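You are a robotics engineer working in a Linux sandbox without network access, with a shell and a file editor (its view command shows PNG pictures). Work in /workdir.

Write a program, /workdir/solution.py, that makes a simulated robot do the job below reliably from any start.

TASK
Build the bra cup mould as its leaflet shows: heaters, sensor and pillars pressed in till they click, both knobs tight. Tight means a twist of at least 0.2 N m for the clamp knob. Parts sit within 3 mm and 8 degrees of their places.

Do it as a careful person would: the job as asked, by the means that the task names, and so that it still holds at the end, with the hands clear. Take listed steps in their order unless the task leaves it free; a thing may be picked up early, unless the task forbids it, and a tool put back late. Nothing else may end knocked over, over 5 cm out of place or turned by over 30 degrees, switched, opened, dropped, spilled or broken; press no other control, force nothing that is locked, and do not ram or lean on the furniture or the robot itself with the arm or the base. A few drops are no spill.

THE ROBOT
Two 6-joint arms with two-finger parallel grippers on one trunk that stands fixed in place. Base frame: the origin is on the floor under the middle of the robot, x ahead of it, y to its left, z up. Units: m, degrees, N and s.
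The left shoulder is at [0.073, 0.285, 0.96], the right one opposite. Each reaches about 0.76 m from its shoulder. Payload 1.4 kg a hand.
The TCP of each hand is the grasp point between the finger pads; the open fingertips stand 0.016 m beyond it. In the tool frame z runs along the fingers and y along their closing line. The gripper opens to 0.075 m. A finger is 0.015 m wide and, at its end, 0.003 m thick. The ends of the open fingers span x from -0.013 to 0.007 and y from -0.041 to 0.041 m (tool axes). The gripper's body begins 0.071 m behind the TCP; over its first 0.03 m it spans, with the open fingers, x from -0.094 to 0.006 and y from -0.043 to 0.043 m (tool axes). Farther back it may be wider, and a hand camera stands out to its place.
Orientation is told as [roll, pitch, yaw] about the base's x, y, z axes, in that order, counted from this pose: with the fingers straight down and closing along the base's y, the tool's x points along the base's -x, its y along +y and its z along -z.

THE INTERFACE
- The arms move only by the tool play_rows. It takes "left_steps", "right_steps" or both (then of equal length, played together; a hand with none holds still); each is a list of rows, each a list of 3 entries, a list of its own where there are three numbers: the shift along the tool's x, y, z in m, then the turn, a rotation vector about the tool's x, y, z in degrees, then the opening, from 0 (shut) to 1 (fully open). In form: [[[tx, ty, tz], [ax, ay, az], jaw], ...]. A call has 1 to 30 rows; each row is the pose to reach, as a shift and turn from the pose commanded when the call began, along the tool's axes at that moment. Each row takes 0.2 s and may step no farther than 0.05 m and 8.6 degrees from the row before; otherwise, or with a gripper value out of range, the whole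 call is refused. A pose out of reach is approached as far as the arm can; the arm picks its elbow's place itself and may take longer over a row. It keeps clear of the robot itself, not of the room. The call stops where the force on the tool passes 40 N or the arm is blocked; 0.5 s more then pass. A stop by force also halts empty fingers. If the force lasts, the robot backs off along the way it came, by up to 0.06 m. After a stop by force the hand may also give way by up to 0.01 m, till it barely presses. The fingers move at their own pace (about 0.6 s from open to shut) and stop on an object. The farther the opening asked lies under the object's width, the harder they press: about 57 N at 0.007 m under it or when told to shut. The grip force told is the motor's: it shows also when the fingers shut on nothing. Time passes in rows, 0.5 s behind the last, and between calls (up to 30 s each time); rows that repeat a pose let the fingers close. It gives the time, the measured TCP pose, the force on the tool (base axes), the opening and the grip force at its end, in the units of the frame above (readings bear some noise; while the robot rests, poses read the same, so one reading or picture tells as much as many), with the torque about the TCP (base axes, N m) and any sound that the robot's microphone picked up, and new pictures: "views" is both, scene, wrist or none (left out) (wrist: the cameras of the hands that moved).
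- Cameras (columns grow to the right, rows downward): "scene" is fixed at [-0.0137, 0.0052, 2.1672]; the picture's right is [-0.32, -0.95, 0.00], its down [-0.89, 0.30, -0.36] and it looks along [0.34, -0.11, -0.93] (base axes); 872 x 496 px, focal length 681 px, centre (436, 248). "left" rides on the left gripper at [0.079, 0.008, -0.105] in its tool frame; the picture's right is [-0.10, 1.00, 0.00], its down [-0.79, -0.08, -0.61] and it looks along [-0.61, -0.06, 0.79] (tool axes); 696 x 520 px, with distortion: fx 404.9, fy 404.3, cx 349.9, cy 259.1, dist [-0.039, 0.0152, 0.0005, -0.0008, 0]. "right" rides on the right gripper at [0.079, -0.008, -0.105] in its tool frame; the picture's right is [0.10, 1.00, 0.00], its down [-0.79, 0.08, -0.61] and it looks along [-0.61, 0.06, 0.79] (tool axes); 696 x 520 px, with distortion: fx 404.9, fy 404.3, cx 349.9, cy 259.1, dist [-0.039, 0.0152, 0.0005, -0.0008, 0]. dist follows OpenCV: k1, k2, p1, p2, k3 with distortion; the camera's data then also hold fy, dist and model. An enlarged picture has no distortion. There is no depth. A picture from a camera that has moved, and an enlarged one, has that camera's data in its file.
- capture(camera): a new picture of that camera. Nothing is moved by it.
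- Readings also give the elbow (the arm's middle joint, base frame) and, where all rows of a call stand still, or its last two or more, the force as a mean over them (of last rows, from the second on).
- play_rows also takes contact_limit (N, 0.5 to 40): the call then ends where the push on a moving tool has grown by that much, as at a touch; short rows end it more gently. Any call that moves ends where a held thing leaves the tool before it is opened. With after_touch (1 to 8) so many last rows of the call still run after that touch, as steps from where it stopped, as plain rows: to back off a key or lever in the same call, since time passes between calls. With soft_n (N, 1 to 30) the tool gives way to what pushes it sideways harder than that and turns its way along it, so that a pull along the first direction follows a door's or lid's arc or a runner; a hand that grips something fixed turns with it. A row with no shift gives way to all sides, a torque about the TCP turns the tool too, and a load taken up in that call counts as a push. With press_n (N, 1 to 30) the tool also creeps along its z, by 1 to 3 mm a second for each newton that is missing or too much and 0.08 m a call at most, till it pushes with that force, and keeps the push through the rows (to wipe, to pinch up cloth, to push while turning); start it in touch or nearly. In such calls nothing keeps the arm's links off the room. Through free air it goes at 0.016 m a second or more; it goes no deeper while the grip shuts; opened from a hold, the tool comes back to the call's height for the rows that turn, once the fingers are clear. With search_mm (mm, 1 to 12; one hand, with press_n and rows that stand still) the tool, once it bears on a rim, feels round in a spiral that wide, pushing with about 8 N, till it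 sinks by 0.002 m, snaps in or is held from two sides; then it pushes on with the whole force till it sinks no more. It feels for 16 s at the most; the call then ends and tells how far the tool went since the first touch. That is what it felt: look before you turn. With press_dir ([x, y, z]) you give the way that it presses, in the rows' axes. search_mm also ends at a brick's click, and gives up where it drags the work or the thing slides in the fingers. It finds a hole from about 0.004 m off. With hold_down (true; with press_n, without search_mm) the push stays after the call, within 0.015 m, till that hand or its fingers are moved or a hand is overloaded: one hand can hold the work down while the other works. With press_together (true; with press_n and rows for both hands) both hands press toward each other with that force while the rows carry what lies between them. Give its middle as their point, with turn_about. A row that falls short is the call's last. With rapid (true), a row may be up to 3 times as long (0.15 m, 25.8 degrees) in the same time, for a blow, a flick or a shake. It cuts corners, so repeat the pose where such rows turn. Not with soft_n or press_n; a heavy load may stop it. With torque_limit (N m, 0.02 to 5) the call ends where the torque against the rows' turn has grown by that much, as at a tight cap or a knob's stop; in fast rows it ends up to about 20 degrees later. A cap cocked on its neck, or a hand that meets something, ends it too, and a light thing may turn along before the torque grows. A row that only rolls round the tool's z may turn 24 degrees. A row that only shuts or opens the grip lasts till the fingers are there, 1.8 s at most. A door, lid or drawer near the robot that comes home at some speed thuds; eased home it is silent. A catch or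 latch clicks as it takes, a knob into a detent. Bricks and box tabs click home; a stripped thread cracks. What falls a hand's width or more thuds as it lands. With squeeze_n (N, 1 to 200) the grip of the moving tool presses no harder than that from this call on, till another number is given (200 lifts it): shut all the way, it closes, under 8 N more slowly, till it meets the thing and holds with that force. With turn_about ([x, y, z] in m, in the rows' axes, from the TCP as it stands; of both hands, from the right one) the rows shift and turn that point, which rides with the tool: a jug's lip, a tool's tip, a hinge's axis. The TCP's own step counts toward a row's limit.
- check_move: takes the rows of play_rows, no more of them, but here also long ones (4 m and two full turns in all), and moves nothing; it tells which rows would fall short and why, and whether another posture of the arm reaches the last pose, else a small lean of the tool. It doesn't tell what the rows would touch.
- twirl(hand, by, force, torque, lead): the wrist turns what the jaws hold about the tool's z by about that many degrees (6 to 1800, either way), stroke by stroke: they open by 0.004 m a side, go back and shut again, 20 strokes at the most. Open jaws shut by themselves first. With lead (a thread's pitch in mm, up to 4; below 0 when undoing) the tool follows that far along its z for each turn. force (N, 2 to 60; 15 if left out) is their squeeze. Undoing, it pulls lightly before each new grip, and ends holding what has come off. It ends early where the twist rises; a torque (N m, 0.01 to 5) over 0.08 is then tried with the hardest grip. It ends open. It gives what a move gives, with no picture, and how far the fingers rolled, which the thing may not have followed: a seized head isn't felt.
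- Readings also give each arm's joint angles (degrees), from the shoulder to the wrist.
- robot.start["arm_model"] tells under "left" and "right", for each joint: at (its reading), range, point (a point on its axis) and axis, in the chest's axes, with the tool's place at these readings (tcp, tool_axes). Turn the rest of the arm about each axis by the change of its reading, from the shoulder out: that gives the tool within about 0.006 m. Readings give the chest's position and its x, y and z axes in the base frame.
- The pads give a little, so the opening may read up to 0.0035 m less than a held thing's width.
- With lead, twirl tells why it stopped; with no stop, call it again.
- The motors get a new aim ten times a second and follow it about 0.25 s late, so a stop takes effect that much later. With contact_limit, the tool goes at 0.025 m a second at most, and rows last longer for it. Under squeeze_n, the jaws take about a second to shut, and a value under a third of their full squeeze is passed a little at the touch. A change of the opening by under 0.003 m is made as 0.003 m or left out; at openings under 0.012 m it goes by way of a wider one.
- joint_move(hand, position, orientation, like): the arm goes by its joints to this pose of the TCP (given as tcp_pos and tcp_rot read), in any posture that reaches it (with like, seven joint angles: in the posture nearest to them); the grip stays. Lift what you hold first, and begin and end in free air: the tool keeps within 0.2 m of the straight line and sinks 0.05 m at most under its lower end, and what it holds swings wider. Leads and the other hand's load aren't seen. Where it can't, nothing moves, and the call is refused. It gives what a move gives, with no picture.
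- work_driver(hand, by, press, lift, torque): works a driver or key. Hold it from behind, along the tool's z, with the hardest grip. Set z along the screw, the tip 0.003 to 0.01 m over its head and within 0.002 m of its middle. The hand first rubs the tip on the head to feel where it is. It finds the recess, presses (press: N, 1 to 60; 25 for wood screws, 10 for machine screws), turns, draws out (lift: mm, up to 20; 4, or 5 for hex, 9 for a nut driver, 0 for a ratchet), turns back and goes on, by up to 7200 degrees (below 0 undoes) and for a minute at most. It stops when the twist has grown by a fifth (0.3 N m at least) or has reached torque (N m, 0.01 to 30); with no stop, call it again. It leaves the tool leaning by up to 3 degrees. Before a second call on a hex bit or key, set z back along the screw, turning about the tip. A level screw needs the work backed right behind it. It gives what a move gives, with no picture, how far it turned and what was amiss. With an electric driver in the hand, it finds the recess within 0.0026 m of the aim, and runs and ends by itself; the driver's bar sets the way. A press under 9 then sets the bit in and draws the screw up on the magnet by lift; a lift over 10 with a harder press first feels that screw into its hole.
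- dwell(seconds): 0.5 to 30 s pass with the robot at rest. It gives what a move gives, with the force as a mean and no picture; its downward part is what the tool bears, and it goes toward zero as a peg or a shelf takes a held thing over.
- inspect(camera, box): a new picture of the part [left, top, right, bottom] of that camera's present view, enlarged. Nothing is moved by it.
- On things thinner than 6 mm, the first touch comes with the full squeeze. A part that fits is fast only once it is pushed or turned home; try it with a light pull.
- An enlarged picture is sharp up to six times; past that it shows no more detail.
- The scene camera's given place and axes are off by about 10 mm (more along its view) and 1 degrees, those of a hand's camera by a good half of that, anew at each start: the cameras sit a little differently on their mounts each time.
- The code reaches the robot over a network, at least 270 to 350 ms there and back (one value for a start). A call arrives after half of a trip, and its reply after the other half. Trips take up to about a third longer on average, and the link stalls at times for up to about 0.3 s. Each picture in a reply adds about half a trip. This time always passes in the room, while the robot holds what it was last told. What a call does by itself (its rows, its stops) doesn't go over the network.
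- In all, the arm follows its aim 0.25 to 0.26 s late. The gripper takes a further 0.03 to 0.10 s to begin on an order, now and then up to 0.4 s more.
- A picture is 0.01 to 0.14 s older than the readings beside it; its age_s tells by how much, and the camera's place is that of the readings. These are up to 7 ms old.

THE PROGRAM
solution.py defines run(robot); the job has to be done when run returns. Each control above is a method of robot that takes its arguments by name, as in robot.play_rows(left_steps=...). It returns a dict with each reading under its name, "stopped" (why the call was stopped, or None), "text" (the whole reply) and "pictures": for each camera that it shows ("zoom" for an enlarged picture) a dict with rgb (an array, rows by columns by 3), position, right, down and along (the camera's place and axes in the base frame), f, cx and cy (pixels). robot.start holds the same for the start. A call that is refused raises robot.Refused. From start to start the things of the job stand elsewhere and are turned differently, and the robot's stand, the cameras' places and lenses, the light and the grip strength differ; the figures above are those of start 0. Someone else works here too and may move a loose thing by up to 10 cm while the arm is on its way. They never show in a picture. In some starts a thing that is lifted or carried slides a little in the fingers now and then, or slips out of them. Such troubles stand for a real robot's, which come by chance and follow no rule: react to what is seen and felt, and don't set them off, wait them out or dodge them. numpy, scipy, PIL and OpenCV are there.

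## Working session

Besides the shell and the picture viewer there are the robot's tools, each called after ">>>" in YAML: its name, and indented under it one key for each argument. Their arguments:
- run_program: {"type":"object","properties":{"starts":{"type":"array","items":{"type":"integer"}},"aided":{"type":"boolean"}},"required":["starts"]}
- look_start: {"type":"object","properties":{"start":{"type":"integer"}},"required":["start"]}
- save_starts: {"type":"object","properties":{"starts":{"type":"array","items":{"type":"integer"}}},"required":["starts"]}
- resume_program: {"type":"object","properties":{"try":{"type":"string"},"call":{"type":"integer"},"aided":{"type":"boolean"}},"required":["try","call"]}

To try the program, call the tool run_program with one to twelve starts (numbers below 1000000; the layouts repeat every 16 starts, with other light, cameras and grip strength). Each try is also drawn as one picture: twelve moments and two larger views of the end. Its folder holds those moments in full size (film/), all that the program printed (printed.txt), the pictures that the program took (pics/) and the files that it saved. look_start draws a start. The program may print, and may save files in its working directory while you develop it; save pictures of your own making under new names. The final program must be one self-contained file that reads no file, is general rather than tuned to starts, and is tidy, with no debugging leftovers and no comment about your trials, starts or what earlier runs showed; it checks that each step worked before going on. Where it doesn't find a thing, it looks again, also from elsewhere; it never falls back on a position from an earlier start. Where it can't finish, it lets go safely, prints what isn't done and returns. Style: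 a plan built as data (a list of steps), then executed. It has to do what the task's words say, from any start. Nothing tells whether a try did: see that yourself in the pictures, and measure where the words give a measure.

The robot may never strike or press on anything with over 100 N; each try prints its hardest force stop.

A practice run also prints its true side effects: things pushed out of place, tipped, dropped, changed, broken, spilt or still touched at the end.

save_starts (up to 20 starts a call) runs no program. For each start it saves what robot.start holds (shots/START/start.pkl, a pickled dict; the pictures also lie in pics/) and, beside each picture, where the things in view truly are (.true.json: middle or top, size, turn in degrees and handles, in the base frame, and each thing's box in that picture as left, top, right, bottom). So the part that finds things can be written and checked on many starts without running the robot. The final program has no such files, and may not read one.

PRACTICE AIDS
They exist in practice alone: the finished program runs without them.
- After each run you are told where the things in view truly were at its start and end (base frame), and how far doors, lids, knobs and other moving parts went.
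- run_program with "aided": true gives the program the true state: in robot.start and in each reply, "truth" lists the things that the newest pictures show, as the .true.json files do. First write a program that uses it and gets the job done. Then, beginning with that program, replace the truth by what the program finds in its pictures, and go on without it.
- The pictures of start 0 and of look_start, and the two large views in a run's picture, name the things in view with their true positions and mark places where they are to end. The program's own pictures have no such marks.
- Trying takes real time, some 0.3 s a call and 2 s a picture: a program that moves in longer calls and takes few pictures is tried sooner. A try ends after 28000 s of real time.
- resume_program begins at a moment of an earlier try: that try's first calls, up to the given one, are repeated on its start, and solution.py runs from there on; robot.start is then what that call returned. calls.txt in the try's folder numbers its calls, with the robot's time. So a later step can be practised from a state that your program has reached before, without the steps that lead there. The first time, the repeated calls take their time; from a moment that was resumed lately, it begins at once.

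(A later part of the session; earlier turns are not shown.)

```bash
cd /workdir; cat dev/src/40_models.py dev/src/45_finding.py; cat dev/explib.py dev/devtail.py
```

```text
# ------------------------------------------------------------------ the parts


def rectangle(x, y, z):
    corners = [(x, y, z), (-x, y, z), (-x, -y, z), (x, -y, z)]
    return list(zip(corners, corners[1:] + corners[:1]))


def slab(x, y, z, holes=(), dark=1):
    """A block from its half sizes and its range in z, with (x, y, radius) holes; all in mm."""
    x, y, z = x * MM, y * MM, np.multiply(z, MM)
    return Shape(box((-x, x), (-y, y), z), [(a * MM, b * MM, z[1], r * MM, dark, 0) for a, b, r in holes],
                 lines=rectangle(x, y, z[1]))


def turned(profile, rings):
    """A round body from its (radius, z) profile and the (radius, z, bevel) rings that show, in mm."""
    shape = Shape(Solids(), [np.multiply((0, 0, z, r, 0, bevel), MM) for r, z, bevel in rings])
    for (r0, z0), (r1, z1) in itertools.pairwise(np.multiply(profile, MM)):
        if z1 > z0 + 2.5 * MM:
            shape.cones.append((0, 0, z0, r0, z1, r1))
        if z1 > z0:
            steps = np.linspace((r0, z0), (r1, z1), int(abs(r1 - r0) / (4 * MM)) + 2)
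            for low, high in itertools.pairwise(steps):
                shape.solids += cylinder(min(low[0], high[0]), (low[1], high[1]))
    return shape


def headed(pin, head):
    """A pin with a head, from their radii in mm."""
    return turned([(pin - 0.7, 0), (pin, 1), (pin, 17), (head, 17), (head, 35.5), (head - 1.4, 37)],
                  [(pin, 0, -0.9), (pin, 17, 0), (head, 17, 0), (head, 37, 1.4)])


@dataclass
class Grasp:
    """The tool's pose on a part, the width held, the opening beforehand and a cost.

    A grasp that is not firm serves only to move a part over the table.
    """
    pose: np.ndarray
    width: float
    opening: float
    cost: float = 0.0
    firm: bool = True


def pinch(at, lean, bite, width, cost=0.0, play=16):
    """Fingers that lean about their closing line and reach past a point by bite; in mm and degrees."""
    T = at @ tool_axes(0, lean * DEG) @ shift(-1.0 * MM, 0, (bite - 16) * MM)
    return Grasp(T, width * MM, min((width + play) * MM, FULL_OPENING), cost)


def low_bite(depth, tilt):
    """The bite that takes the fingertips' lowest corner a depth below the point, at a tilt."""
    return (depth - 6 * abs(np.sin(tilt * DEG))) / np.cos(tilt * DEG)


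def rod_grasps(radius, height, bite, lying_height):
    """Grasps of a round part: from above while it stands, and by the fingertips while it lies."""
    grasps = []
    for play, cost in ((16, 0.0), (9, 0.4)):
        grasps += [pinch(shift(z=height * MM), lean, bite, 2 * radius, cost, play) for lean in (-30, -15, 0, 15, 30, 40, 50, 58)]
        grasps += [pinch(shift(z=lying_height * MM), lean, low_bite(radius - 1.2, abs(lean) - 90), 2 * radius, cost + 0.3, play)
                   for lean in (-115, -90, -65, -45, -37, 56, 70, 90, 115, 143)]
    return grasps


def rest_pose(height, tilt, spot):
    """A part tilted by some degrees, with the point spot of its axis at a height; in mm."""
    return shift(z=height * MM) @ rot("y", tilt * DEG) @ shift(z=-spot * MM)


@dataclass(eq=False)
class Kind:
    """A kind of thing: how it looks, how it may lie about and how it may be held.

    tint names its colour and size is how wide that shows. rests tell its poses on a level surface, and
    symmetry by how many degrees it may be turned about its axis. patch is a part of it by whose colour
    it is told from other things: that colour, and a radius and two heights in mm. lean is by how many
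    degrees it may lean and still go into a seat.
    """
    name: str
    count: int
    shape: Shape
    tint: str
    size: float
    rests: list
    grasps: list = field(default_factory=list)
    squeeze: float = 200
    mass: float = 0.0
    symmetry: int = 15
    patch: tuple = ()
    lean: int = 8

    @property
    def round(self):
        return self.symmetry < 180

    @property
    def small(self):
        return self.size < 0.03

    @property
    def middle(self):
        return self.rests[0][2] * MM

    @property
    def radius(self):
        return self.shape.solids.halves[:, 0].max()

    @property
    def length(self):
        return np.max(self.shape.solids.poses[:, 2, 3] + self.shape.solids.halves[:, 2])

    @property
    def spread(self):
        """How widely and in what steps its outline is sought round a first guess, in mm."""
        return (32, 4) if not self.tint else (4.5, 2.25) if self.small else (20, 5) if self.round else (72, 8)

    def looks(self, pictures, point):
        """The pictures and the shape by which it is sought at a point: from near, a spring's coil would mislead."""
        if self is SPRING and min(picture.pixel_size(point) for picture in pictures) < 0.65 * MM:
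            return [picture.blue_things for picture in pictures], SPRING_SHADOW
        return pictures, self.shape

    @property
    def spins(self):
        return rot("z", np.arange(0, 360, self.symmetry) * DEG)


PLATE_TOP = TABLE + 21 * MM
FRAME_TOP = PLATE_TOP + 52 * MM
PILLAR_HOLES = [(62, 122), (62, -122), (-62, 122), (-62, -122)]
HEATER_HOLES = [(66, 64), (66, -64), (-66, 64), (-66, -64)]
DIE_HOLES = [(0, -64), (0, 64)]
SENSOR_HOLES = [(-30, 0)]
STUDS = [(62, 0), (-62, 0)]
PLATE_HOLES = [(*at, radius) for holes, radius in ((PILLAR_HOLES, 6), (HEATER_HOLES, 5.1), (DIE_HOLES, 15.2), (SENSOR_HOLES, 3.1))
               for at in holes]
STUD = turned([(4, 0), (4, 65), (3, 66)], [(4, 66, 1)])
PLATE = Kind("plate", 1, slab(80, 138, (-21, 0), PLATE_HOLES).plus(STUD, (62 * MM, 0, 0)).plus(STUD, (-62 * MM, 0, 0)), "", 0.16,
             [(21, 0, 0)], symmetry=360)
HEATER = Kind("heater", 4, headed(5, 8), "white", 14 * MM,
              [(8, 90, 27), (10, 180, 27)], rod_grasps(8, 29, 6, 27), patch=("brass", 3, 3, 15))
SENSOR = Kind("sensor", 1, headed(3, 6.5), "yellow", 12 * MM,
              [(6.5, 90, 27), (10, 180, 27)], rod_grasps(6.5, 29, 6, 27), patch=("yellow", 4, 19, 35))
PILLAR = Kind("pillar", 4, turned([(4, 0), (6, 2), (6, 83), (4, 85)], [(6, 0, -2), (6, 83, 0), (4, 85, 0)]), "", 12 * MM,
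              [(6, 90, 42.5)], rod_grasps(6, 66, 13, 58), mass=0.07, lean=4)
SPRING = Kind("spring", 4, turned([(10, 0), (10, 46)], [(10, 0, 0), (10, 46, 0), (6.6, 46, 0)]), "blue", 18 * MM,
              [(23, 0, 23), (10, 90, 23)], rod_grasps(10, 35, 9, 30), squeeze=25, patch=("blue", 8, 3, 44), lean=12)
SPRING_SHADOW = replace(turned([(9.8, 1), (9.8, 44)], [(9.8, 1, 0), (9.8, 44, 0)]), shadow=True)
KNOB = Kind("knob", 2, turned([(9, 0), (9, 4), (14, 4), (14, 14)], [(14, 4, 0), (14, 14, 0), (4.3, 14, 0)]), "black", 22 * MM,
            [(10, 0, 10)], [pinch(shift(z=11 * MM), lean, low_bite(9, lean), 28, cost, play)
                           for play, cost in ((16, 0.0), (9, 0.4)) for lean in (-20, -10, 0, 10, 20, 30, 36, 40, 42, 44, 47, 53)],
            patch=("dark", 9, 6, 12), lean=4)
DIE = Kind("die", 2, turned([(14.7, 0), (14.7, 11), (26, 14.5), (41, 27.5), (49.5, 41), (52, 56)], [(52, 56, 0), (46.8, 56, 0)]), "steel", 0.07,
           [(30, 0, 28), (40, 0, 28), (31, 22, 28), (30, 43, 28)],
           [pinch(shift(0, side * 48 * MM, 48 * MM) @ rot("x", -side * 10 * DEG), lean, 10, 7, max(0, -1 - lean / 10), 20)
            for side in (-1, 1) for lean in range(-40, 51, 10)], mass=0.2, lean=20)
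FRAME_HOLES = [(*at, radius) for holes, radius in ((PILLAR_HOLES, 6.5), (STUDS, 4.9), (DIE_HOLES, 48.4)) for at in holes]
FRAME = Kind("frame", 1, slab(80, 138, (0, 6), FRAME_HOLES, 0).plus(slab(23, 7.5, (6, 28)), (0, 0, 0)), "red", 0.16,
             [(6, 0, 6), (18, 0, 6)],
             [pinch(shift(z=19 * MM) @ rot("z", turn * DEG), lean, low_bite(10, lean), width, cost)
              for turn, width, cost in ((0, 15, 0.0), (90, 46, 0.3)) for lean in range(-30, 51, 10)], mass=0.4, symmetry=180, lean=4)
RACK_PILLARS = [(35, y) for y in (100, 50, 0, -50)]
RACK_HOLES = {HEATER: [(-35, y) for y in (100, 50, 0, -50)], SENSOR: [(0, -100)], PILLAR: RACK_PILLARS}
RACK = Kind("rack", 1, slab(60, 125, (-22, 0), [(*at, 6.15) for at in RACK_HOLES[HEATER]] + [(0, -100, 4.1)]), "wood", 0.12,
            [(22, 0, 0)], symmetry=360)
DIE_RACK = Kind("die rack", 1, slab(41, 120, (-22, 0), [(0, -70, 16.5), (0, 70, 16.5)]), "wood", 0.07,
                [(22, 0, 0)], symmetry=360)
# Seats in a host: their places, the height of the part's lowest tip there and how deep it goes, in mm.
SEATS = {(PLATE, HEATER): (HEATER_HOLES, -17, 17), (PLATE, SENSOR): (SENSOR_HOLES, -17, 17),
         (PLATE, PILLAR): (PILLAR_HOLES, -16, 16), (PLATE, DIE): (DIE_HOLES, -10, 10),
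         (PLATE, SPRING): (PILLAR_HOLES, 0, 69), (PLATE, FRAME): ([(0, 0)], 46, 23), (PLATE, KNOB): (STUDS, 59.5, 7),
         (RACK, HEATER): (RACK_HOLES[HEATER], -17, 17), (RACK, SENSOR): (RACK_HOLES[SENSOR], -17, 17),
         (RACK, PILLAR): (RACK_PILLARS, -17.5, 17.5), (DIE_RACK, DIE): ([(0, -70), (0, 70)], -10, 10)}
SNAPS = (HEATER, SENSOR, PILLAR)
PARTS = (HEATER, SENSOR, PILLAR, DIE, SPRING, FRAME, KNOB)

# The leaflet stands on the middle of its foot. Its edges and ruled lines run between (y, z) ends, in mm.
LEAFLET_SETBACK, TABLE_DEPTH = 0.385, 0.595
LEAFLET_LEAN = rot("y", 29.5 * DEG)
LEAFLET_LINES = ([[(y, low), (y, 260)] for y, low in ((-210, 0), (-101, 96), (0, 8), (101, 96), (210, 0))]
                 + [[(-210, z), (210, z)] for z in (0, 96, 185)] + [[(-41, 12), (-41, 80)], [(-41, 80), (-158, 80)]])
LEAFLET = Shape(box((0, 0.15), (-0.21, 0.21), (0, 0.3)).at(LEAFLET_LEAN),
                lines=[apply(LEAFLET_LEAN, np.c_[[0, 0], ends] * MM) for ends in LEAFLET_LINES])
# What the arms keep off round the table, seen from the plate: other work, a shelf and a column.
NEIGHBOURS = (box((-0.4, 0.5), (-1.3, -0.69), (-0.1, 0.19)) + box((0.37, 0.9), (-1.3, 1.0), (-0.1, 0.2))
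              + box((-0.035, 0.6), (0.535, 1.0), (-0.7, 1.2)))
WIDE_LEAFLET = box((0, 0.15), (-0.28, 0.28), (0, 0.3)).at(shift(0.11, 0, -0.021) @ LEAFLET_LEAN)
TRUNK = box((-0.3, 0.1), (-0.1, 0.1), (0.0, 1.6)) + cylinder(0.08, (0.9, 1.04), 0.06, 0.3) + cylinder(0.08, (0.9, 1.04), 0.06, -0.3)
# ------------------------------------------------------------------ finding things

PLAIN = 1.45  # the merit of a fit above which it hardly ever is a mistake


def overhead(picture, height, step):
    """Pixels of a grid on a level plane round the picture's middle, and which of them show."""
    middle = picture.on_level(picture.centre * [1, 0.7], height)
    middle = picture.eye + (middle - picture.eye) * min(1.0, 0.5 / np.linalg.norm(middle - picture.eye))
    radius = np.clip(1.1 * np.linalg.norm(middle - picture.eye), 0.15, 0.32)
    x, y = np.meshgrid(*[np.arange(v - radius, v + radius, step) for v in middle[:2]])
    points = np.stack([x, y, np.full(x.shape, height)], -1)
    pixels = picture.project(points)
    steep = picture.eye[2] - height > 0.3 * np.linalg.norm(points - picture.eye, axis=2)
    return points, pixels, picture.sees(pixels) & steep & (picture.sample(picture.clear, pixels) > 0)


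def tint_amount(tone, tint):
    """How much of a tint each tone has, counted from the table's: 1 is just enough."""
    red, green, blue = np.moveaxis(tone, -1, 0)
    return np.clip({"blue": (blue - red) / 0.35,
                    "yellow": (green - blue - np.abs(red - green)) / 0.35,
                    "brass": (red - blue) / 0.06,
                    "red": (red - green - np.abs(green - blue)) / 0.2,
                    "steel": np.minimum(blue - red, 0.1) / 0.06,
                    "wood": np.minimum(red - green, green - blue) / 0.07,
                    "dark": -np.maximum(red, blue) / 0.25}[tint], 0, 2.5)


def tint_map(tone, shown, tint):
    """How much each pixel has of a tint; white and black are told from what lies round them."""
    if tint not in ("white", "black"):
        return tint_amount(tone, tint)
    light = tone.mean(2)
    coarse = np.where(shown, light, np.median(light[shown]))[::3, ::3]
    around = cv2.medianBlur(np.clip(128 + 60 * coarse, 0, 255).astype(np.uint8), 15)
    contrast = light - (cv2.resize(around, light.shape[::-1]) - 128.0) / 60
    colourless = np.abs(tone[..., 0] - tone[..., 2]) < 0.25
    return colourless * np.clip(contrast / (0.1 if tint == "white" else -0.4), -1, 2.5)


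def colour_share(pictures, kind, T, others):
    """The least share of a part's patch that has its colour, in those pictures that show enough of it."""
    tint, radius, low, high = kind.patch
    angles, heights = grid(np.arange(0, 360, 45) * DEG, np.linspace(low, high, 7))
    points = apply(T, np.c_[radius * np.cos(angles), radius * np.sin(angles), heights] * MM)
    head = cylinder(kind.radius, ((high + 2) * MM, kind.length)).at(T) if kind is HEATER else Solids()
    shares = []
    for picture in pictures:
        pixels = picture.project(points)
        pixels = pixels[picture.sees(pixels) & ~(others + head + picture.screen).hide(points, picture.eye, -0.9 * MM)]
        if len(pixels) > 0.25 * len(points):
            shares.append(np.mean(tint_amount(picture.sample(picture.tone, pixels[None]) - picture.table_tone, tint) > 1))
    return min(shares, default=np.nan)


def fit_thing(pictures, kind, start, twists, reach, others):
    """Fit a thing's outline; a fit that lies on the wrong colour has no support."""
    fit = fit_outline(*kind.looks(pictures, start[:3, 3]), start, twists, reach, others)
    if kind.patch:
        fit.colour = colour_share(pictures, kind, fit.pose, others)
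        fit.support *= not fit.colour < 0.4
    return fit


def seeds(picture, kind, level):
    """Points at which a thing of this kind may show: by its colour, or else all over."""
    step = max(kind.size / 12, 1.2 * MM)
    points, pixels, shown = overhead(picture, level + kind.rests[0][0] * MM, step)
    if not shown.any():
        return np.zeros((0, 3))
    if not kind.tint:
        every = int(0.06 / step)
        return points[::every, ::every][cv2.dilate(shown.astype(np.uint8), disc(every // 3))[::every, ::every] > 0]
    amount = shown * tint_map(picture.sample(picture.tone, pixels) - picture.table_tone, shown, kind.tint)
    amount = cv2.GaussianBlur(amount.astype(np.float32), (0, 0), 0.3 * kind.size / step)
    if kind is DIE:
        return points[::7, ::7][amount[::7, ::7] > 0.6]
    peaks = (amount > 0.7) & (amount >= cv2.dilate(amount, disc(int(0.9 * kind.size / step))))
    return points[peaks][np.argsort(-amount[peaks])]


def slack_of(kind, scale=1.0):
    """How far a thing's pose may be off from where it was thought to lie."""
    if kind is DIE:
        return freedom([4 * scale] * 3, [6 * scale] * 3)
    if kind.round:
        return freedom([3 * scale, 3 * scale, 1.0], [0.5, 0.5, 6 * scale])
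    return freedom([4 * scale, 4 * scale, 3 if kind is FRAME else 1.5], [2 if kind is FRAME else 0.3] * 2 + [2 * scale])


def nearest_rest(kind, T):
    return min(kind.rests, key=lambda rest: abs(np.cos(rest[1] * DEG) - T[2, 2]))


def rested(kind, T):
    """The pose nearest to T in which a small part lies or stands flat on the table or on the mould."""
    height, tilt, spot = nearest_rest(kind, T)
    x, y, z = (T @ shift(z=spot * MM))[:3, 3]
    level = min((TABLE, PLATE_TOP, FRAME_TOP), key=lambda level: abs(z - height * MM - level))
    return shift(x, y, level) @ rot("z", np.arctan2(T[1, 2], T[0, 2])) @ rest_pose(height, tilt, spot)


def refit(pictures, kind, start, others, scale=1.0, tries=4):
    """The best of a few fits of a thing that lies near a pose."""
    twists, chance = slack_of(kind, scale), np.random.default_rng(0)
    best = fit_thing(pictures, kind, start, twists, 5 * MM * scale, others)
    for _ in range(tries - 1):
        nudged = moved(best.pose, twists @ chance.normal(size=6) * [1, 1, kind is DIE, kind is DIE, kind is DIE, 1])
        best = max(best, fit_thing(pictures, kind, nudged, twists, 3 * MM, others), key=lambda fit: fit.support)
    return best


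def sightings(picture, kind, level, points, others):
    """Fits of things of a kind that rest on a level near some points, the best first."""
    spread, step = kind.spread
    offsets = np.stack(grid(*[np.arange(-spread, spread + 1e-6, step) * MM] * 2, [0.0]), 1)
    guesses = []
    for pixel in picture.project(points):
        poses = []
        for height, tilt, spot in kind.rests:
            headings = np.arange(0, 360, 4 if not kind.round else 15 if tilt % 180 else 360) * DEG
            place = picture.on_level(pixel, level + height * MM)
            poses += list(shift(*place[:2], level) @ rot("z", headings) @ rest_pose(height, tilt, spot))
        guesses += search_outline(*kind.looks([picture], place), poses, offsets, 0.7 * step * MM, 3)
    guesses.sort(key=lambda guess: -guess[0])
    fits = [fit_thing([picture], kind, T, slack_of(kind), 1.2 * step * MM, others)
            for score, T in guesses[:3 * kind.count + 6] if score > 0.15]
    return sorted(fits, key=lambda fit: -fit.merit)


@dataclass(eq=False)
class Thing:
    """A thing on the bench, with the merit of its sighting; it is sure once seen plainly, and lost when no longer there.

    It may sit in a host; it is placed in its seat of the mould, and then done.
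    """
    kind: Kind
    pose: np.ndarray
    merit: float = 0.0
    host: "Thing" = None
    sure: bool = False
    placed: bool = False
    done: bool = False
    lost: bool = False

    @property
    def solids(self):
        return self.kind.shape.solids.at(self.pose)

    @property
    def middle(self):
        return (self.pose @ shift(z=self.kind.middle))[:3, 3]


@dataclass(eq=False)
class Place:
    """Where a thing may be put, on the table or so deep into a host, and what that costs."""
    local: np.ndarray
    depth: float = 0.0
    host: Thing = None
    cost: float = 0.0

    @property
    def pose(self):
        return self.host.pose @ self.local if self.host else self.local

    def spun(self, spin):
        return replace(self, local=self.local @ spin)

    def tool(self, grasp, height=0.0):
        return raised(self.pose @ grasp.pose, height)
def resume(robot, n, run):
    tap = Tap(robot, n); B = upgrade(undump(f'/workdir/runs/{run}/cp{n}.pkl', tap)); return tap, B, B.arms[0], B.arms[1]
# ---- development aids (never in the final program)
import pickle, os, time, sys, traceback
np.set_printoptions(precision=2, suppress=True, linewidth=200)
def watchdog(seconds):
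    import threading, signal
    def bark():
        time.sleep(seconds); print('WATCHDOG', flush=True); os.kill(os.getpid(), signal.SIGINT); time.sleep(10); os._exit(3)
    threading.Thread(target=bark, daemon=True).start()
class Tap:
    """counts and logs calls"""
    def __init__(s, robot, n=0):
        s.robot, s.n, s.start, s.Refused = robot, n, robot.start, robot.Refused
        s.truth = robot.start.get('truth'); s.f = open('log.txt', 'a'); s.t0=time.time()
    def __getattr__(s, name):
        def call(**k):
            r = getattr(s.robot, name)(**k); s.n += 1
            if r.get('truth'): s.truth = r['truth']
            if r.get('truth') and r.get('pictures'):
                with open('truth.pkl', 'ab') as f: pickle.dump((s.n, r['truth']), f)
            h = k.get('hand') or ('left' if 'left_steps' in k else 'right')
            if 'time' in r:
                extra = ' | '.join(l for l in r['text'].split('\n') if not l.startswith(('left_', 'right_', 'chest', 'time', 'stops so far', 'truth')) and 'joints allow a turn' not in l)[:400]
                s.f.write(f"   #{s.n} t{r['time']} {name} {h[0]} n{len(k.get(h+'_steps',[]))} p{r[h+'_tcp_pos']} F{r[h+'_wrist_force']} w{r[h+'_width']} g{r[h+'_grasp_force']} {extra}\n")
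            else: s.f.write(f"   #{s.n} {name} {k}\n")
            s.f.flush()
            return r
        return call
def log(*a):
    with open('log.txt', 'a') as f: print(*a, file=f)
def mm(twist): return (np.asarray(twist) / np.repeat([MM, DEG], 3)).round(1)
class _P(pickle.Pickler):
    def persistent_id(s, o):
        if isinstance(o, Tap): return 'robot'
        if isinstance(o, type) and globals().get(o.__name__) is o and o.__module__==__name__: return 'g:' + o.__name__
        if type(o).__name__ == 'Kind': return 'g:' + next(k for k, v in globals().items() if v is o)
def dump(obj, name):
    with open(name, 'wb') as f: _P(f).dump(obj)
def undump(name, robot=None):
    class U(pickle.Unpickler):
        def persistent_load(s, i): return robot if i == 'robot' else globals()[i[2:]]
    return U(open(name, 'rb')).load()
def checkpoint(bench, tap):
    dump(bench, f'cp{tap.n}.pkl'); log('CHECKPOINT', tap.n)
def keep(picture, name):
    dump((cv2.imencode('.jpg', picture.rgb, [1, 96])[1], picture.f, picture.centre, picture.place, picture.screen, picture.table_tone), name + '.pic')
def unkeep(name):
    j, f, c, place, screen, *tone = undump(name)
    return Picture(cv2.imdecode(j, 1), f, c, place, *tone).cover(screen)
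def overlay(picture, items, name, scale=1, crop=None):
    im = cv2.resize(picture.rgb, None, fx=scale, fy=scale, interpolation=cv2.INTER_CUBIC); allp=[]
    for shape, T in items:
        px = shape.trace(picture, T)[1]; allp.append(px)
        for u in px: cv2.circle(im, tuple(int(v) for v in ((u + 0.5) * scale - 0.5) * 8), 4, (0, 255, 0), -1, cv2.LINE_AA, 3)
    if crop:
        c=np.concatenate(allp); c=((c.min(0)+c.max(0))/2*scale).astype(int); a=np.maximum(c-crop,0); im=im[a[1]:a[1]+2*crop,a[0]:a[0]+2*crop]
    cv2.imwrite(name, im[..., ::-1])

cv2.setNumThreads(1)
def rss():
    import resource
    return resource.getrusage(resource.RUSAGE_SELF).ru_maxrss // 1024
def profiled(f):
    def g(robot):
        import cProfile, pstats
        p = cProfile.Profile(time.process_time)
        try: return p.runcall(f, robot)
        finally: pstats.Stats(p, stream=open('prof.txt', 'w')).sort_stats('cumtime').print_stats(45)
    return g

def upgrade(B):
    for a in B.arms:
        if not hasattr(a, 'rest'):
            a.rest = watching_posture(a, B.mould.middle); a.origin = None
            a.table_tone = np.median(B.table_tones[a.side], 0) if len(B.table_tones[a.side]) else np.zeros(3)
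            B.table_tones[a.side] = [np.reshape(B.table_tones[a.side], (-1, 3))]
    if not hasattr(B, 'setbacks'):
        B.setbacks, B.troubled = 0, False
        for t in B.things: t.sure = t.done or t.merit > 1.05
    return B
def light_dump(B, name):
    keep_ = B.last_pictures, B.table_tones, B.spots, B.bare
    B.last_pictures = B.table_tones = B.spots = B.bare = None
    try: dump(B, name)
    finally: B.last_pictures, B.table_tones, B.spots, B.bare = keep_
def note_aim(B, arm, place):
    B.aim = arm, place; light_dump(B, f'aim{arm.robot.n}.pkl'); del B.aim

def note_trouble(B, step, e):
    tap = B.arms[0].robot
    log('TROUBLE', tap.n, step.name, ':', e, '@', '>'.join(f.name for f in traceback.extract_tb(e.__traceback__)[1:])); dump(B, f'end{tap.n}.pkl')
    if not isinstance(e, Trouble):
        log('CRASH', traceback.format_exc())
        if STOP_ON_CRASH: print('CRASH', traceback.format_exc()[-300:]); raise SystemExit
    B.troubles = getattr(B, 'troubles', 0) + 1
    if B.troubles > MAX_TROUBLES: print('TOO MANY'); raise SystemExit
MAX_TROUBLES = 20
STOP_ON_CRASH = True
def go(B, tap, first=0, last=99, tries=7):
    skip = None
    for step in PLAN[first:last]:
        if step.action is fit_part and (B.fitted(step.arguments[0]) >= step.arguments[1] or step.arguments[0] is skip): continue
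        log('STEP', step.name, tap.n, 'cpu', round(time.process_time()), 'wall', round(time.time() - tap.t0), 'MB', rss_now(), rss())
        try: ok = attempt(B, replace(step, tries=min(step.tries, tries)))
        except Exception:
            log('CRASH', traceback.format_exc()); print('CRASH', traceback.format_exc()[-300:]); dump(B, f'end{tap.n}.pkl'); ok = False
            if STOP_ON_CRASH: return False
        if not ok:
            print('FAILED', step.name); log('FAILED', step.name)
            if step.action is not fit_part and step.action is not fetch_strays: return False
            skip = step.arguments[0] if step.arguments else None
            try: recover(B)
            except Exception: log('NO RECOVERY', traceback.format_exc()[-400:])
        checkpoint(B, tap)
    print('END', tap.n, 'cpu', round(time.process_time()), 'MB', rss()); return True
```

```bash
cd /workdir; cat dev/src/70_planning.py dev/src/82_room.py; cat dev/sum.py dev/tr.py dev/lg.sh dev/v.py
```

```text
# ------------------------------------------------------------------ choosing grasps

BACK = shift(z=-0.055)
HOVER = 0.022
LEG_COST = 2.5
NO_ZONE = np.zeros((0, 4))


def zone_gaps(solids, zone):
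    """How far each ball of a zone is from some solids."""
    return solids.distance(zone[:, :3]) - zone[:, 3]


def within_reach(bench, spots):
    """Which spots of the table lie near an arm, and not behind the plate or the rack."""
    walls = sum((rack.solids for rack in bench.loose(RACK)), bench.mould.solids)
    eyes = [np.r_[arm.base[:2, 3], TABLE + 0.01] for arm in bench.arms]
    return np.any([(np.linalg.norm(spots - eye, axis=1) < 0.58) & ~walls.hide(spots + 0.01 * Z, eye) for eye in eyes], 0)


def table_places(bench, thing, rest, keep_off):
    """Bare spots of the table where a thing may rest in a certain way, the roomiest first."""
    kind, spots = thing.kind, bench.spots
    others, low = bench.solids([thing]), keep_off[keep_off[:, 2] - keep_off[:, 3] < TABLE + 0.06]
    flawed = (bench.bare <= 0) & ((thing.solids.distance(spots) > 0.025) | (kind is FRAME))
    gaps = np.min([others.distance(spots + 0.012 * Z, 0.1), others.distance(spots + 0.05 * Z, 0.1),
                   cKDTree(low[:, :2]).query(spots[:, :2])[0] - 0.005,
                   cKDTree(spots[flawed & (bench.on_table(spots, 0.02) | kind.round)]).query(spots)[0] + 0.015], 0)
    middles = spots[bench.on_table(spots, 0.033) & ~flawed & within_reach(bench, spots) & (gaps > 0.02)]
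    rolls = rest[1] == 90
    headings = np.arange(0, 360 if kind.round else 180, 30 if rolls else 360 if kind.round else 10) * DEG
    poses = shift(*middles.T)[:, None] @ rot("z", headings)
    hull = np.unique(np.round(apply(rest_pose(*rest), skin(kind.shape.solids, 0.03))[:, :2], 2), axis=0)
    room = gaps[cKDTree(spots).query(apply(poses, np.c_[hull, np.zeros(len(hull))]))[1]].min(2)
    room[room <= 0.012] = 0
    while room.size and room.max() > 0.012:
        best = np.minimum(room, 0.06).mean(1).argmax()
        for T, gap in zip(poses[best], room[best]):
            may_roll_off = rolls and not bench.on_table(apply(T, np.outer([-0.1, 0.1], Y))).all()
            if gap > 0.012:
                yield Place(T @ rest_pose(*rest), cost=2 * np.exp(-gap / 0.02) + 1.5 * may_roll_off + 4 * (kind is PILLAR))
        room[np.linalg.norm(middles - middles[best], axis=1) < 0.1 - 0.3 * kind.size] = 0


def free_places(bench, thing, keep_off=NO_ZONE, hosts=()):
    """Places where a thing may be put down for a while: on the table, or in free holes."""
    kind = thing.kind
    rests = {kind.rests[0], nearest_rest(kind, thing.pose)} if kind.small else kind.rests[:1]
    places = [place for rest in rests for place in table_places(bench, thing, rest, keep_off)]
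    for host in [*bench.loose(RACK), *bench.loose(DIE_RACK), *hosts]:
        if (host.kind, kind) in SEATS:
            places += [replace(seat, cost=0.8) for seat in bench.seats(host, kind)
                       if np.all(zone_gaps(kind.shape.solids.at(seat.pose), keep_off) > 5 * MM)]
    return places


def sunk_depth(thing):
    """How far a thing has to be lifted till it is free of what it may sit in."""
    return SEATS[thing.host.kind, thing.kind][2] * MM + 2 * MM if thing.host else 0.02 * (thing.kind is DIE)


def stations(tools, depth):
    """The tool's poses at a place, drawn back from it, and lifted off it."""
    return np.array([tools, tools @ BACK, raised(tools, depth + HOVER)])


def reach_costs(arm, tools, depths, least=3 * DEG):
    """What it costs an arm to work with its tool at these poses, whatever stands round them."""
    costs = np.full(tools.shape[:-2], np.inf)
    tilt = np.arccos(np.clip(-tools[..., 2, 2], -1, 1))
    corners = np.c_[arm.given_mount[:3, 3], (0, 0.008, 0.012), (0, -0.008, 0.012), (-0.093, 0.02, -0.051), (-0.093, -0.02, -0.051)]
    hopeful = ((tilt < 63 * DEG) & (tools[..., 2, 3] + np.min(tools[..., 2, :3] @ corners, -1) > TABLE)
               & (np.linalg.norm(tools[..., :2, 3] - arm.base[:2, 3], axis=-1) < 0.76))
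    depths = np.broadcast_to(depths, costs.shape)[hopeful]
    room = arm.room(arm.solve(stations(tools[hopeful], depths))).min(0)
    flat_view = np.maximum(0, (tools[hopeful] @ arm.mount)[:, 2, 2] + 0.5)
    costs[hopeful] = np.where(room > least, np.exp(-room / (8 * DEG)) + np.where(depths > 0, 1.0, 0.3)
                              * ((tilt[hopeful] / (45 * DEG)) ** 2 + flat_view), np.inf)
    return costs


def room_costs(bench, arm, thing, grasp, tools, depth, margin=1.5 * MM):
    """What it costs to work with the tool at these poses among all that stands there."""
    costs = reach_costs(arm, tools, depth, (3 if margin else 0.5) * DEG)
    balls = hand_balls(arm, grasp.opening)
    costs[np.min(tools[:, 2, :3] @ balls[:, :3].T - balls[:, 3], 1) + tools[:, 2, 3] < TABLE - 2.7 * MM + margin] = np.inf
    hopeful = np.flatnonzero(np.isfinite(costs))
    if len(hopeful):
        tools = tools[hopeful]
        poses = np.r_[stations(tools, depth), [tools @ shift(z=-0.025), raised(tools, depth / 2 + 0.008)]]
        gaps = clearance(arm, arm.solve(poses.reshape(-1, 4, 4)), bench.obstacles(arm, [thing]), balls).reshape(len(poses), -1).min(0)
        costs[hopeful] += np.where(gaps > margin - 0.7 * MM, 2.5 * np.exp(-np.maximum(gaps, 0) / (3.5 * MM)), np.inf)
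    return costs


def makeshift_grasps(bench, thing, count=5000):
    """A few grasps, drawn by chance, that just get hold of a small thing where it is awkward to reach."""
    kind, axis, lying = thing.kind, thing.pose[:3, 2], abs(thing.pose[2, 2]) < 0.5
    heading, tilt, roll = bench.chance.uniform([-180, 0, -32], [180, 60, 32], (count, 3)).T * DEG
    tools = tool_axes(heading, tilt, roll * lying)
    along, climbs = np.abs(tools[:, :3, 1] @ axis), np.abs(tools[:, 2, :3]).T
    widths = 2 * kind.radius * np.sqrt(1 - along ** 2) + kind.length * along
    openings = np.round(widths + bench.chance.choice([9 * MM, 14 * MM], count), 3)
    spots = np.where(along > 0.8, kind.length / 2, kind.middle) if lying else kind.length / 2 + np.sign(axis[2]) * (kind.length / 2 - 5 * MM)
    points = thing.pose[:3, 3] + np.outer(spots * np.ones(count), axis)
    bites = np.minimum((points[:, 2] - TABLE - 6 * MM * climbs[0] - (openings / 2 + 3 * MM) * climbs[1] + 2 * MM * climbs[1]) / climbs[2], 6 * MM)
    tools = shift(*points.T) @ tools @ shift(-1 * MM, 0, bites - 16 * MM)
    fees = 1 + 3 * climbs[1] + 2 * along * np.sqrt(1 - along ** 2) - 100 * bites
    grasps = []
    for arm in bench.arms:
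        costs = np.where((bites > 0) & (openings < FULL_OPENING), fees + reach_costs(arm, tools, 0.0), np.inf)
        hopeful = np.flatnonzero(np.isfinite(costs))
        for k in hopeful[np.argsort(costs[hopeful] + bench.chance.uniform(0, 1, len(hopeful)))][:200]:
            grasp = Grasp(inverse(thing.pose) @ tools[k], widths[k], openings[k], fees[k] + 1, firm=False)
            if len(grasps) < 12 and np.isfinite(room_costs(bench, arm, thing, grasp, tools[k, None], 0.0)[0]):
                grasps.append(grasp)
    return grasps


@dataclass
class Leg:
    """The first carry on a thing's way to one of some goals.

    stands tell the whole way: for each taking and each putting the arm, the grasp and the place.
    """
    thing: Thing
    goals: list
    stands: list
    spin: np.ndarray
    cost: float

    def __post_init__(self):
        self.arm, self.grasp, self.place = self.stands[1]
        self.last = len(self.stands) == 2

    def zones(self):
        """For each stand, balls that fill the room which the hand and the thing need there."""
        for number, (arm, grasp, place) in enumerate(self.stands):
            balls = hand_balls(arm, grasp.opening)
            load = skin(self.thing.kind.shape.solids.at(place.pose)) if number else np.zeros((0, 3))
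            yield np.vstack([np.c_[apply(T, balls[:, :3]), balls[:, 3]] for T in stations(place.tool(grasp), place.depth)]
                            + [np.c_[load, np.zeros(len(load))]])


def plan_leg(bench, thing, goals, stops=(), makeshifts=()):
    """The first leg of the cheapest way that takes a thing to one of the goals, perhaps by way of stops."""
    kind, grasps = thing.kind, [*thing.kind.grasps, *makeshifts]
    places = [Place(thing.pose, sunk_depth(thing)), *goals, *stops]
    poses, depths, fees = (np.array([getattr(place, name) for place in places]) for name in ("pose", "depth", "cost"))
    tools = poses[:, None, None] @ (kind.spins @ np.array([grasp.pose for grasp in grasps])[:, None])
    ways = list(itertools.product(bench.arms, grasps))
    costs = np.concatenate([reach_costs(arm, tools, depths[:, None, None]) for arm in bench.arms], 1)
    costs[np.ix_((np.abs(poses[:, 2, 2] - poses[0, 2, 2]) > 0.5) | (depths > 0), [not grasp.firm for _, grasp in ways])] = np.inf
    whims = np.random.default_rng(bench.setbacks).uniform(0, min(0.4 * bench.setbacks, 1.5), len(ways))
    way_fees = LEG_COST + np.array([grasp.cost for _, grasp in ways]) + whims
    is_goal = np.array([False] + [True] * len(goals) + [False] * len(stops))
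    checked = set()
    for _ in range(600):
        best, ahead = costs.min(2), np.where(is_goal, 0.0, np.inf)
        for _ in range(4):
            arrival = best + (ahead + fees)[:, None]
            departure = best + arrival[1:].min(0) + way_fees
            ahead = np.where(is_goal, 0.0, departure.min(1))
        if not np.isfinite(ahead[0]):
            return None
        chain, at = [], 0
        while not is_goal[at] and len(chain) < 8:
            way = departure[at].argmin()
            chain += [(at, way), (at := 1 + arrival[1:, way].argmin(), way)]
        if checked.issuperset(chain):
            log("plan", kind.name, round(ahead[0], 1), len(checked), " ".join(f"{at}{ways[w][0].side[0]}{w % len(grasps)}:{best[at, w]:.1f}" for at, w in chain))  # dev
            spins = [kind.spins[costs[link].argmin()] for link in chain]
            stands = [(*ways[way], places[at].spun(spin)) for (at, way), spin in zip(chain, spins)]
            return Leg(thing, goals, stands, spins[0], ahead[0])
        for at, way in set(chain) - checked:
            costs[at, way] = room_costs(bench, ways[way][0], thing, ways[way][1], tools[at, way % len(grasps)], depths[at])
            checked.add((at, way))
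    return None


def cheapest(legs):
    return min(filter(None, legs), key=lambda leg: leg.cost, default=None)


def plan_carry(bench, things, goals):
    """The first leg that takes one of the things toward a goal: straight there, unless that is awkward."""
    leg = cheapest(plan_leg(bench, thing, goals) for thing in things if goals)
    if goals and (leg is None or leg.cost > 2 * LEG_COST + 1.5):
        hosts = [bench.mould] if goals[0].host is bench.mould and things[0].kind in SNAPS else []
        stops = {thing: free_places(bench, thing, hosts=hosts) for thing in things}
        leg = cheapest(plan_leg(bench, thing, goals, stops[thing]) for thing in things)
        if leg is None:
            leg = cheapest(plan_leg(bench, thing, goals, stops[thing], makeshift_grasps(bench, thing))
                           for thing in things if thing.kind.small and not thing.host)
    return leg
# ------------------------------------------------------------------ making room


def move(bench, things, choices, keep_off=NO_ZONE, depth=0):
    """Take one of the things to a goal, by way of stops and making room where needed; give that thing.

    choices gives lists of goals, the best list first.
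    """
    for _ in range(12):
        leg = next(filter(None, (plan_carry(bench, things, goals) for goals in choices())), None)
        if leg is None and depth < 3:
            leg = make_room(bench, things, choices, keep_off, depth)
        elif leg is None:
            break
        if leg:
            things = [leg.thing]
            if carry(bench, leg):
                return leg.thing
    raise Trouble(f"the {things[0].kind.name} does not get to its place")


def move_aside(bench, thing, keep_off=NO_ZONE, depth=0):
    move(bench, [thing], lambda: [free_places(bench, thing, keep_off)], keep_off, depth)


def make_room(bench, things, choices, keep_off, depth):
    """Shift one thing that bars the way, a small one rather than a large one; where none does, give the leg."""
    parts = [thing for thing in bench.things if thing.kind in PARTS and not (thing.placed or thing.done)]
    small, racks = [part for part in parts if part.kind.small], bench.loose(RACK)
    for movable in (small, small + racks, parts + racks):
        legs = []
        for thing in things:
            with bench.supposing([other for other in movable if other not in (thing, thing.host)]):
                legs.append(plan_carry(bench, [thing], choices()[-1]))
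        leg = cheapest(legs)
        if leg:
            break
    else:
        raise Trouble(f"no grasp takes a {things[0].kind.name} to its place")
    zones, others = list(leg.zones()), [other for other in movable if other not in (leg.thing, leg.thing.host)]
    keep_off = np.vstack([keep_off, *zones])
    for zone in zones:
        gaps = {other: zone_gaps(other.solids, zone).min() for other in others}
        log("room", leg.thing.kind.name, {o.kind.name + str(k): round(g / MM) for k, (o, g) in enumerate(gaps.items()) if g < 6 * MM})  # dev
        if any(gaps.get(rack, 1.0) < 2 * MM for rack in racks):
            return shift_rack(bench, racks[0], zone, keep_off, depth)
        if min(gaps.values(), default=1.0) < 2 * MM:
            return move_aside(bench, min(gaps, key=gaps.get), keep_off, depth + 1)
    return leg


def dragged(T, point, way):
    """The pose in which the rack ends when a point of it is led along a way."""
    for step in [way / 8] * 8:
        lever = (point - T[:3, 3]) * [1, 1, 0]
        T = shift(*point + step) @ rot("z", np.cross(lever, step)[2] / (0.07 ** 2 + lever @ lever)) @ shift(*-point) @ T
        point = point + step
    return T


def shift_rack(bench, rack, zone, keep_off, depth):
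    """Drag the rack out of a zone by one of its pillars, so little that it stays at its place."""
    small = [thing for thing in bench.things if thing.kind.small and not thing.host]
    fixed, hull = bench.solids([rack, *bench.guests(rack), *small]), skin(RACK.shape.solids, 0.012)
    least = min(fixed.distance(apply(rack.pose, hull)).min(), 4 * MM)
    options = []
    for pillar in bench.guests(rack):
        for heading, length in itertools.product(np.arange(0, 360, 30) * DEG, (0.02, 0.032, 0.045, 0.06, 0.075)):
            way = length * np.array([np.cos(heading), np.sin(heading), 0])
            T = dragged(rack.pose, pillar.middle, way)
            off, sweep = difference(T, bench.rack_home), apply(between(rack.pose, T, 3), hull).reshape(-1, 3)
            if (pillar.kind is PILLAR and np.linalg.norm(off[:2]) < 0.038 and abs(off[5]) < 20 * DEG
                    and fixed.distance(sweep).min() >= least):
                gap = min(zone_gaps(RACK.shape.solids.at(T), zone).min(), 0.015)
                swept = [thing for thing in small if thing.solids.distance(sweep).min()
                         < min(6 * MM, thing.solids.distance(apply(rack.pose, hull)).min() - MM)]
                options.append((gap - 0.003 * len(swept) - 0.05 * length, gap, pillar, way, swept, sweep))
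    for _, gap, pillar, way, swept, sweep in sorted(options, key=lambda option: -option[0])[:12]:
        with bench.supposing(set(bench.guests(rack)) - {pillar}):
            arrives = plan_leg(bench, pillar, [Place(raised(shift(*way) @ pillar.pose, 0.0))])
        leg = arrives and plan_leg(bench, pillar, [Place(pillar.pose)])
        if leg and gap > zone_gaps(rack.solids, zone).min() + MM:
            log("drag", (way / MM).round(), "gap", round(gap / MM, 1), "swept", len(swept))  # dev
            for thing in swept:
                move_aside(bench, thing, np.r_[keep_off, np.c_[sweep, np.zeros(len(sweep))]], depth + 1)
            return drag(bench, leg, way)
    raise Trouble("the rack can not be shifted out of the way")


def drag(bench, leg, way):
    """Lead a pillar along a way while it stands in the rack, and look where the rack has got to."""
    leg = approach(bench, leg)
    arm, rack, start = leg.arm, leg.thing.host, leg.thing.middle
    seize(leg)
    rack.lost, tool = True, arm.tool
    try:
        poses = between(tool, shift(*way) @ tool, int(np.linalg.norm(way) / 0.004))
        arm.push(poses, 3, unit(way))
    finally:
        bench.set_pose(rack, dragged(rack.pose, start, (arm.tool - tool)[:3, 3] * [1, 1, 0]))
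        release(arm, Place(inverse(rack.pose) @ leg.thing.pose, host=rack))
    bench.locate(rack)


def fetch_strays(bench):
    """Fetch the parts that no hand would get at any more once their turn has come."""
    built = []
    for kind in PARTS:
        built += [Thing(kind, seat.pose) for seat in bench.seats(bench.mould, kind)]
        for thing in bench.loose(kind) if kind.small else ():
            with bench.supposing([other for other in bench.things if other.kind.small and other is not thing and not other.done], built):
                easy = (thing.host or any(np.isfinite(room_costs(bench, arm, thing, grasp, thing.pose @ kind.spins @ grasp.pose, 0.0, 5 * MM).min())
                                          for arm in bench.arms for grasp in kind.grasps) or len(makeshift_grasps(bench, thing)) > 10)
            if not easy:
                log("stray", kind.name, (thing.middle / MM).round())  # dev
                move_aside(bench, thing)
"""one line per carry: dev/sum.py RUN [from] [to]"""
import sys,re
L=open(f'/workdir/runs/{sys.argv[1]}/log.txt').read().split('\n'); a,b=(int(v) for v in (sys.argv[2:4] or (0,99999)))
out='';n=0;pk=[]
def nums(l): return [float(v) for v in re.findall(r'-?\d+\.?\d*',l)]
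def flush():
    global out,pk
    if pk: out+=f' pecks {pk[-1][0]:.0f}'; pk=[]
for l in L:
    if l.startswith('   #'): n=int(l.split()[0][1:]); continue
    if not a<=n<=b: continue
    w=l.split()
    if not w: continue
    if w[0]=='peck': pk.append(nums(l)); continue
    flush()
    if w[0]=='seize': out+=f'\n#{n} {w[1]} {w[2][0]} tilt{w[-1]}'
    elif w[0]=='held': v=nums(l); out+=f' H{v[0]}'+(f'({max(map(abs,v[2:5])):.0f}mm,{max(map(abs,v[5:8])):.0f}d)' if max(map(abs,v[2:8]))>2.5 else '')
    elif w[0]=='host' and out and 'put' not in out.split('\n')[-1]: v=nums(l); out+=f' h{v[0]}'+(f'({max(map(abs,v[2:5])):.0f}mm)' if max(map(abs,v[2:5]))>3 else '')
    elif w[0]=='press': out+=f' p{w[1]}'
    elif w[0]=='put': out+=f' put{w[3]} {" ".join(w[5:])}'
    elif w[0] in('pressed','sits','drag','stray','locate'): out+=' | '+re.sub(r'[][ ]+',' ',l)[:34]
    elif w[0]=='TROUBLE': out+=f' !!{n} '+l.split(' : ')[1].split('@')[0].replace('the commanded pose is now the measured one','')[-45:]
flush(); print(out)
"""dev/tr.py RUN k [before] [after]: the log round the k-th trouble (all troubles listed without k)"""
import sys,re
L=open(f'/workdir/runs/{sys.argv[1]}/log.txt').read().split('\n')
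ix=[i for i,l in enumerate(L) if l.startswith('TROUBLE')]
def c(l):
    l=re.sub(r'np\.\w+|array|[][(),\']','',l); l=l.replace('; the commanded pose is now the measured one','').replace('play_rows ','').replace('{camera: ','').replace('}','')
    return re.sub(r' +',' ',l).replace('. ',' ')[:int(sys.argv[5]) if len(sys.argv)>5 else 170]
if len(sys.argv)<3:
    for k,i in enumerate(ix): print(k,c(L[i])[8:60],'@',L[i].split('@')[-1][-50:])
else:
    i=ix[int(sys.argv[2])]; b=int(sys.argv[3]) if len(sys.argv)>3 else 12; a=int(sys.argv[4]) if len(sys.argv)>4 else 0
    last=''
    for l in L[i-b:i+a+1]:
        if l.startswith('plan') and last.startswith('plan'): continue
        print(c(l)); last=l
#!/bin/bash
# compact log: dev/lg.sh RUN
grep -v '^   #' /workdir/runs/$1/log.txt | sed 's/np.float64//g; s/np.int64//g; s/array//g; s/[][(),]//g; s/  */ /g; s/\. / /g; s/\.$//' | sed "s/'//g" | cut -c1-${2:-150}
import sys; sys.path[:0]=['/workdir/dev']
from off import *
run=sys.argv[1]
sheet([(n,P(run,int(n)).rgb) for n in sys.argv[3:]],3,scale=float(sys.argv[2]))
```

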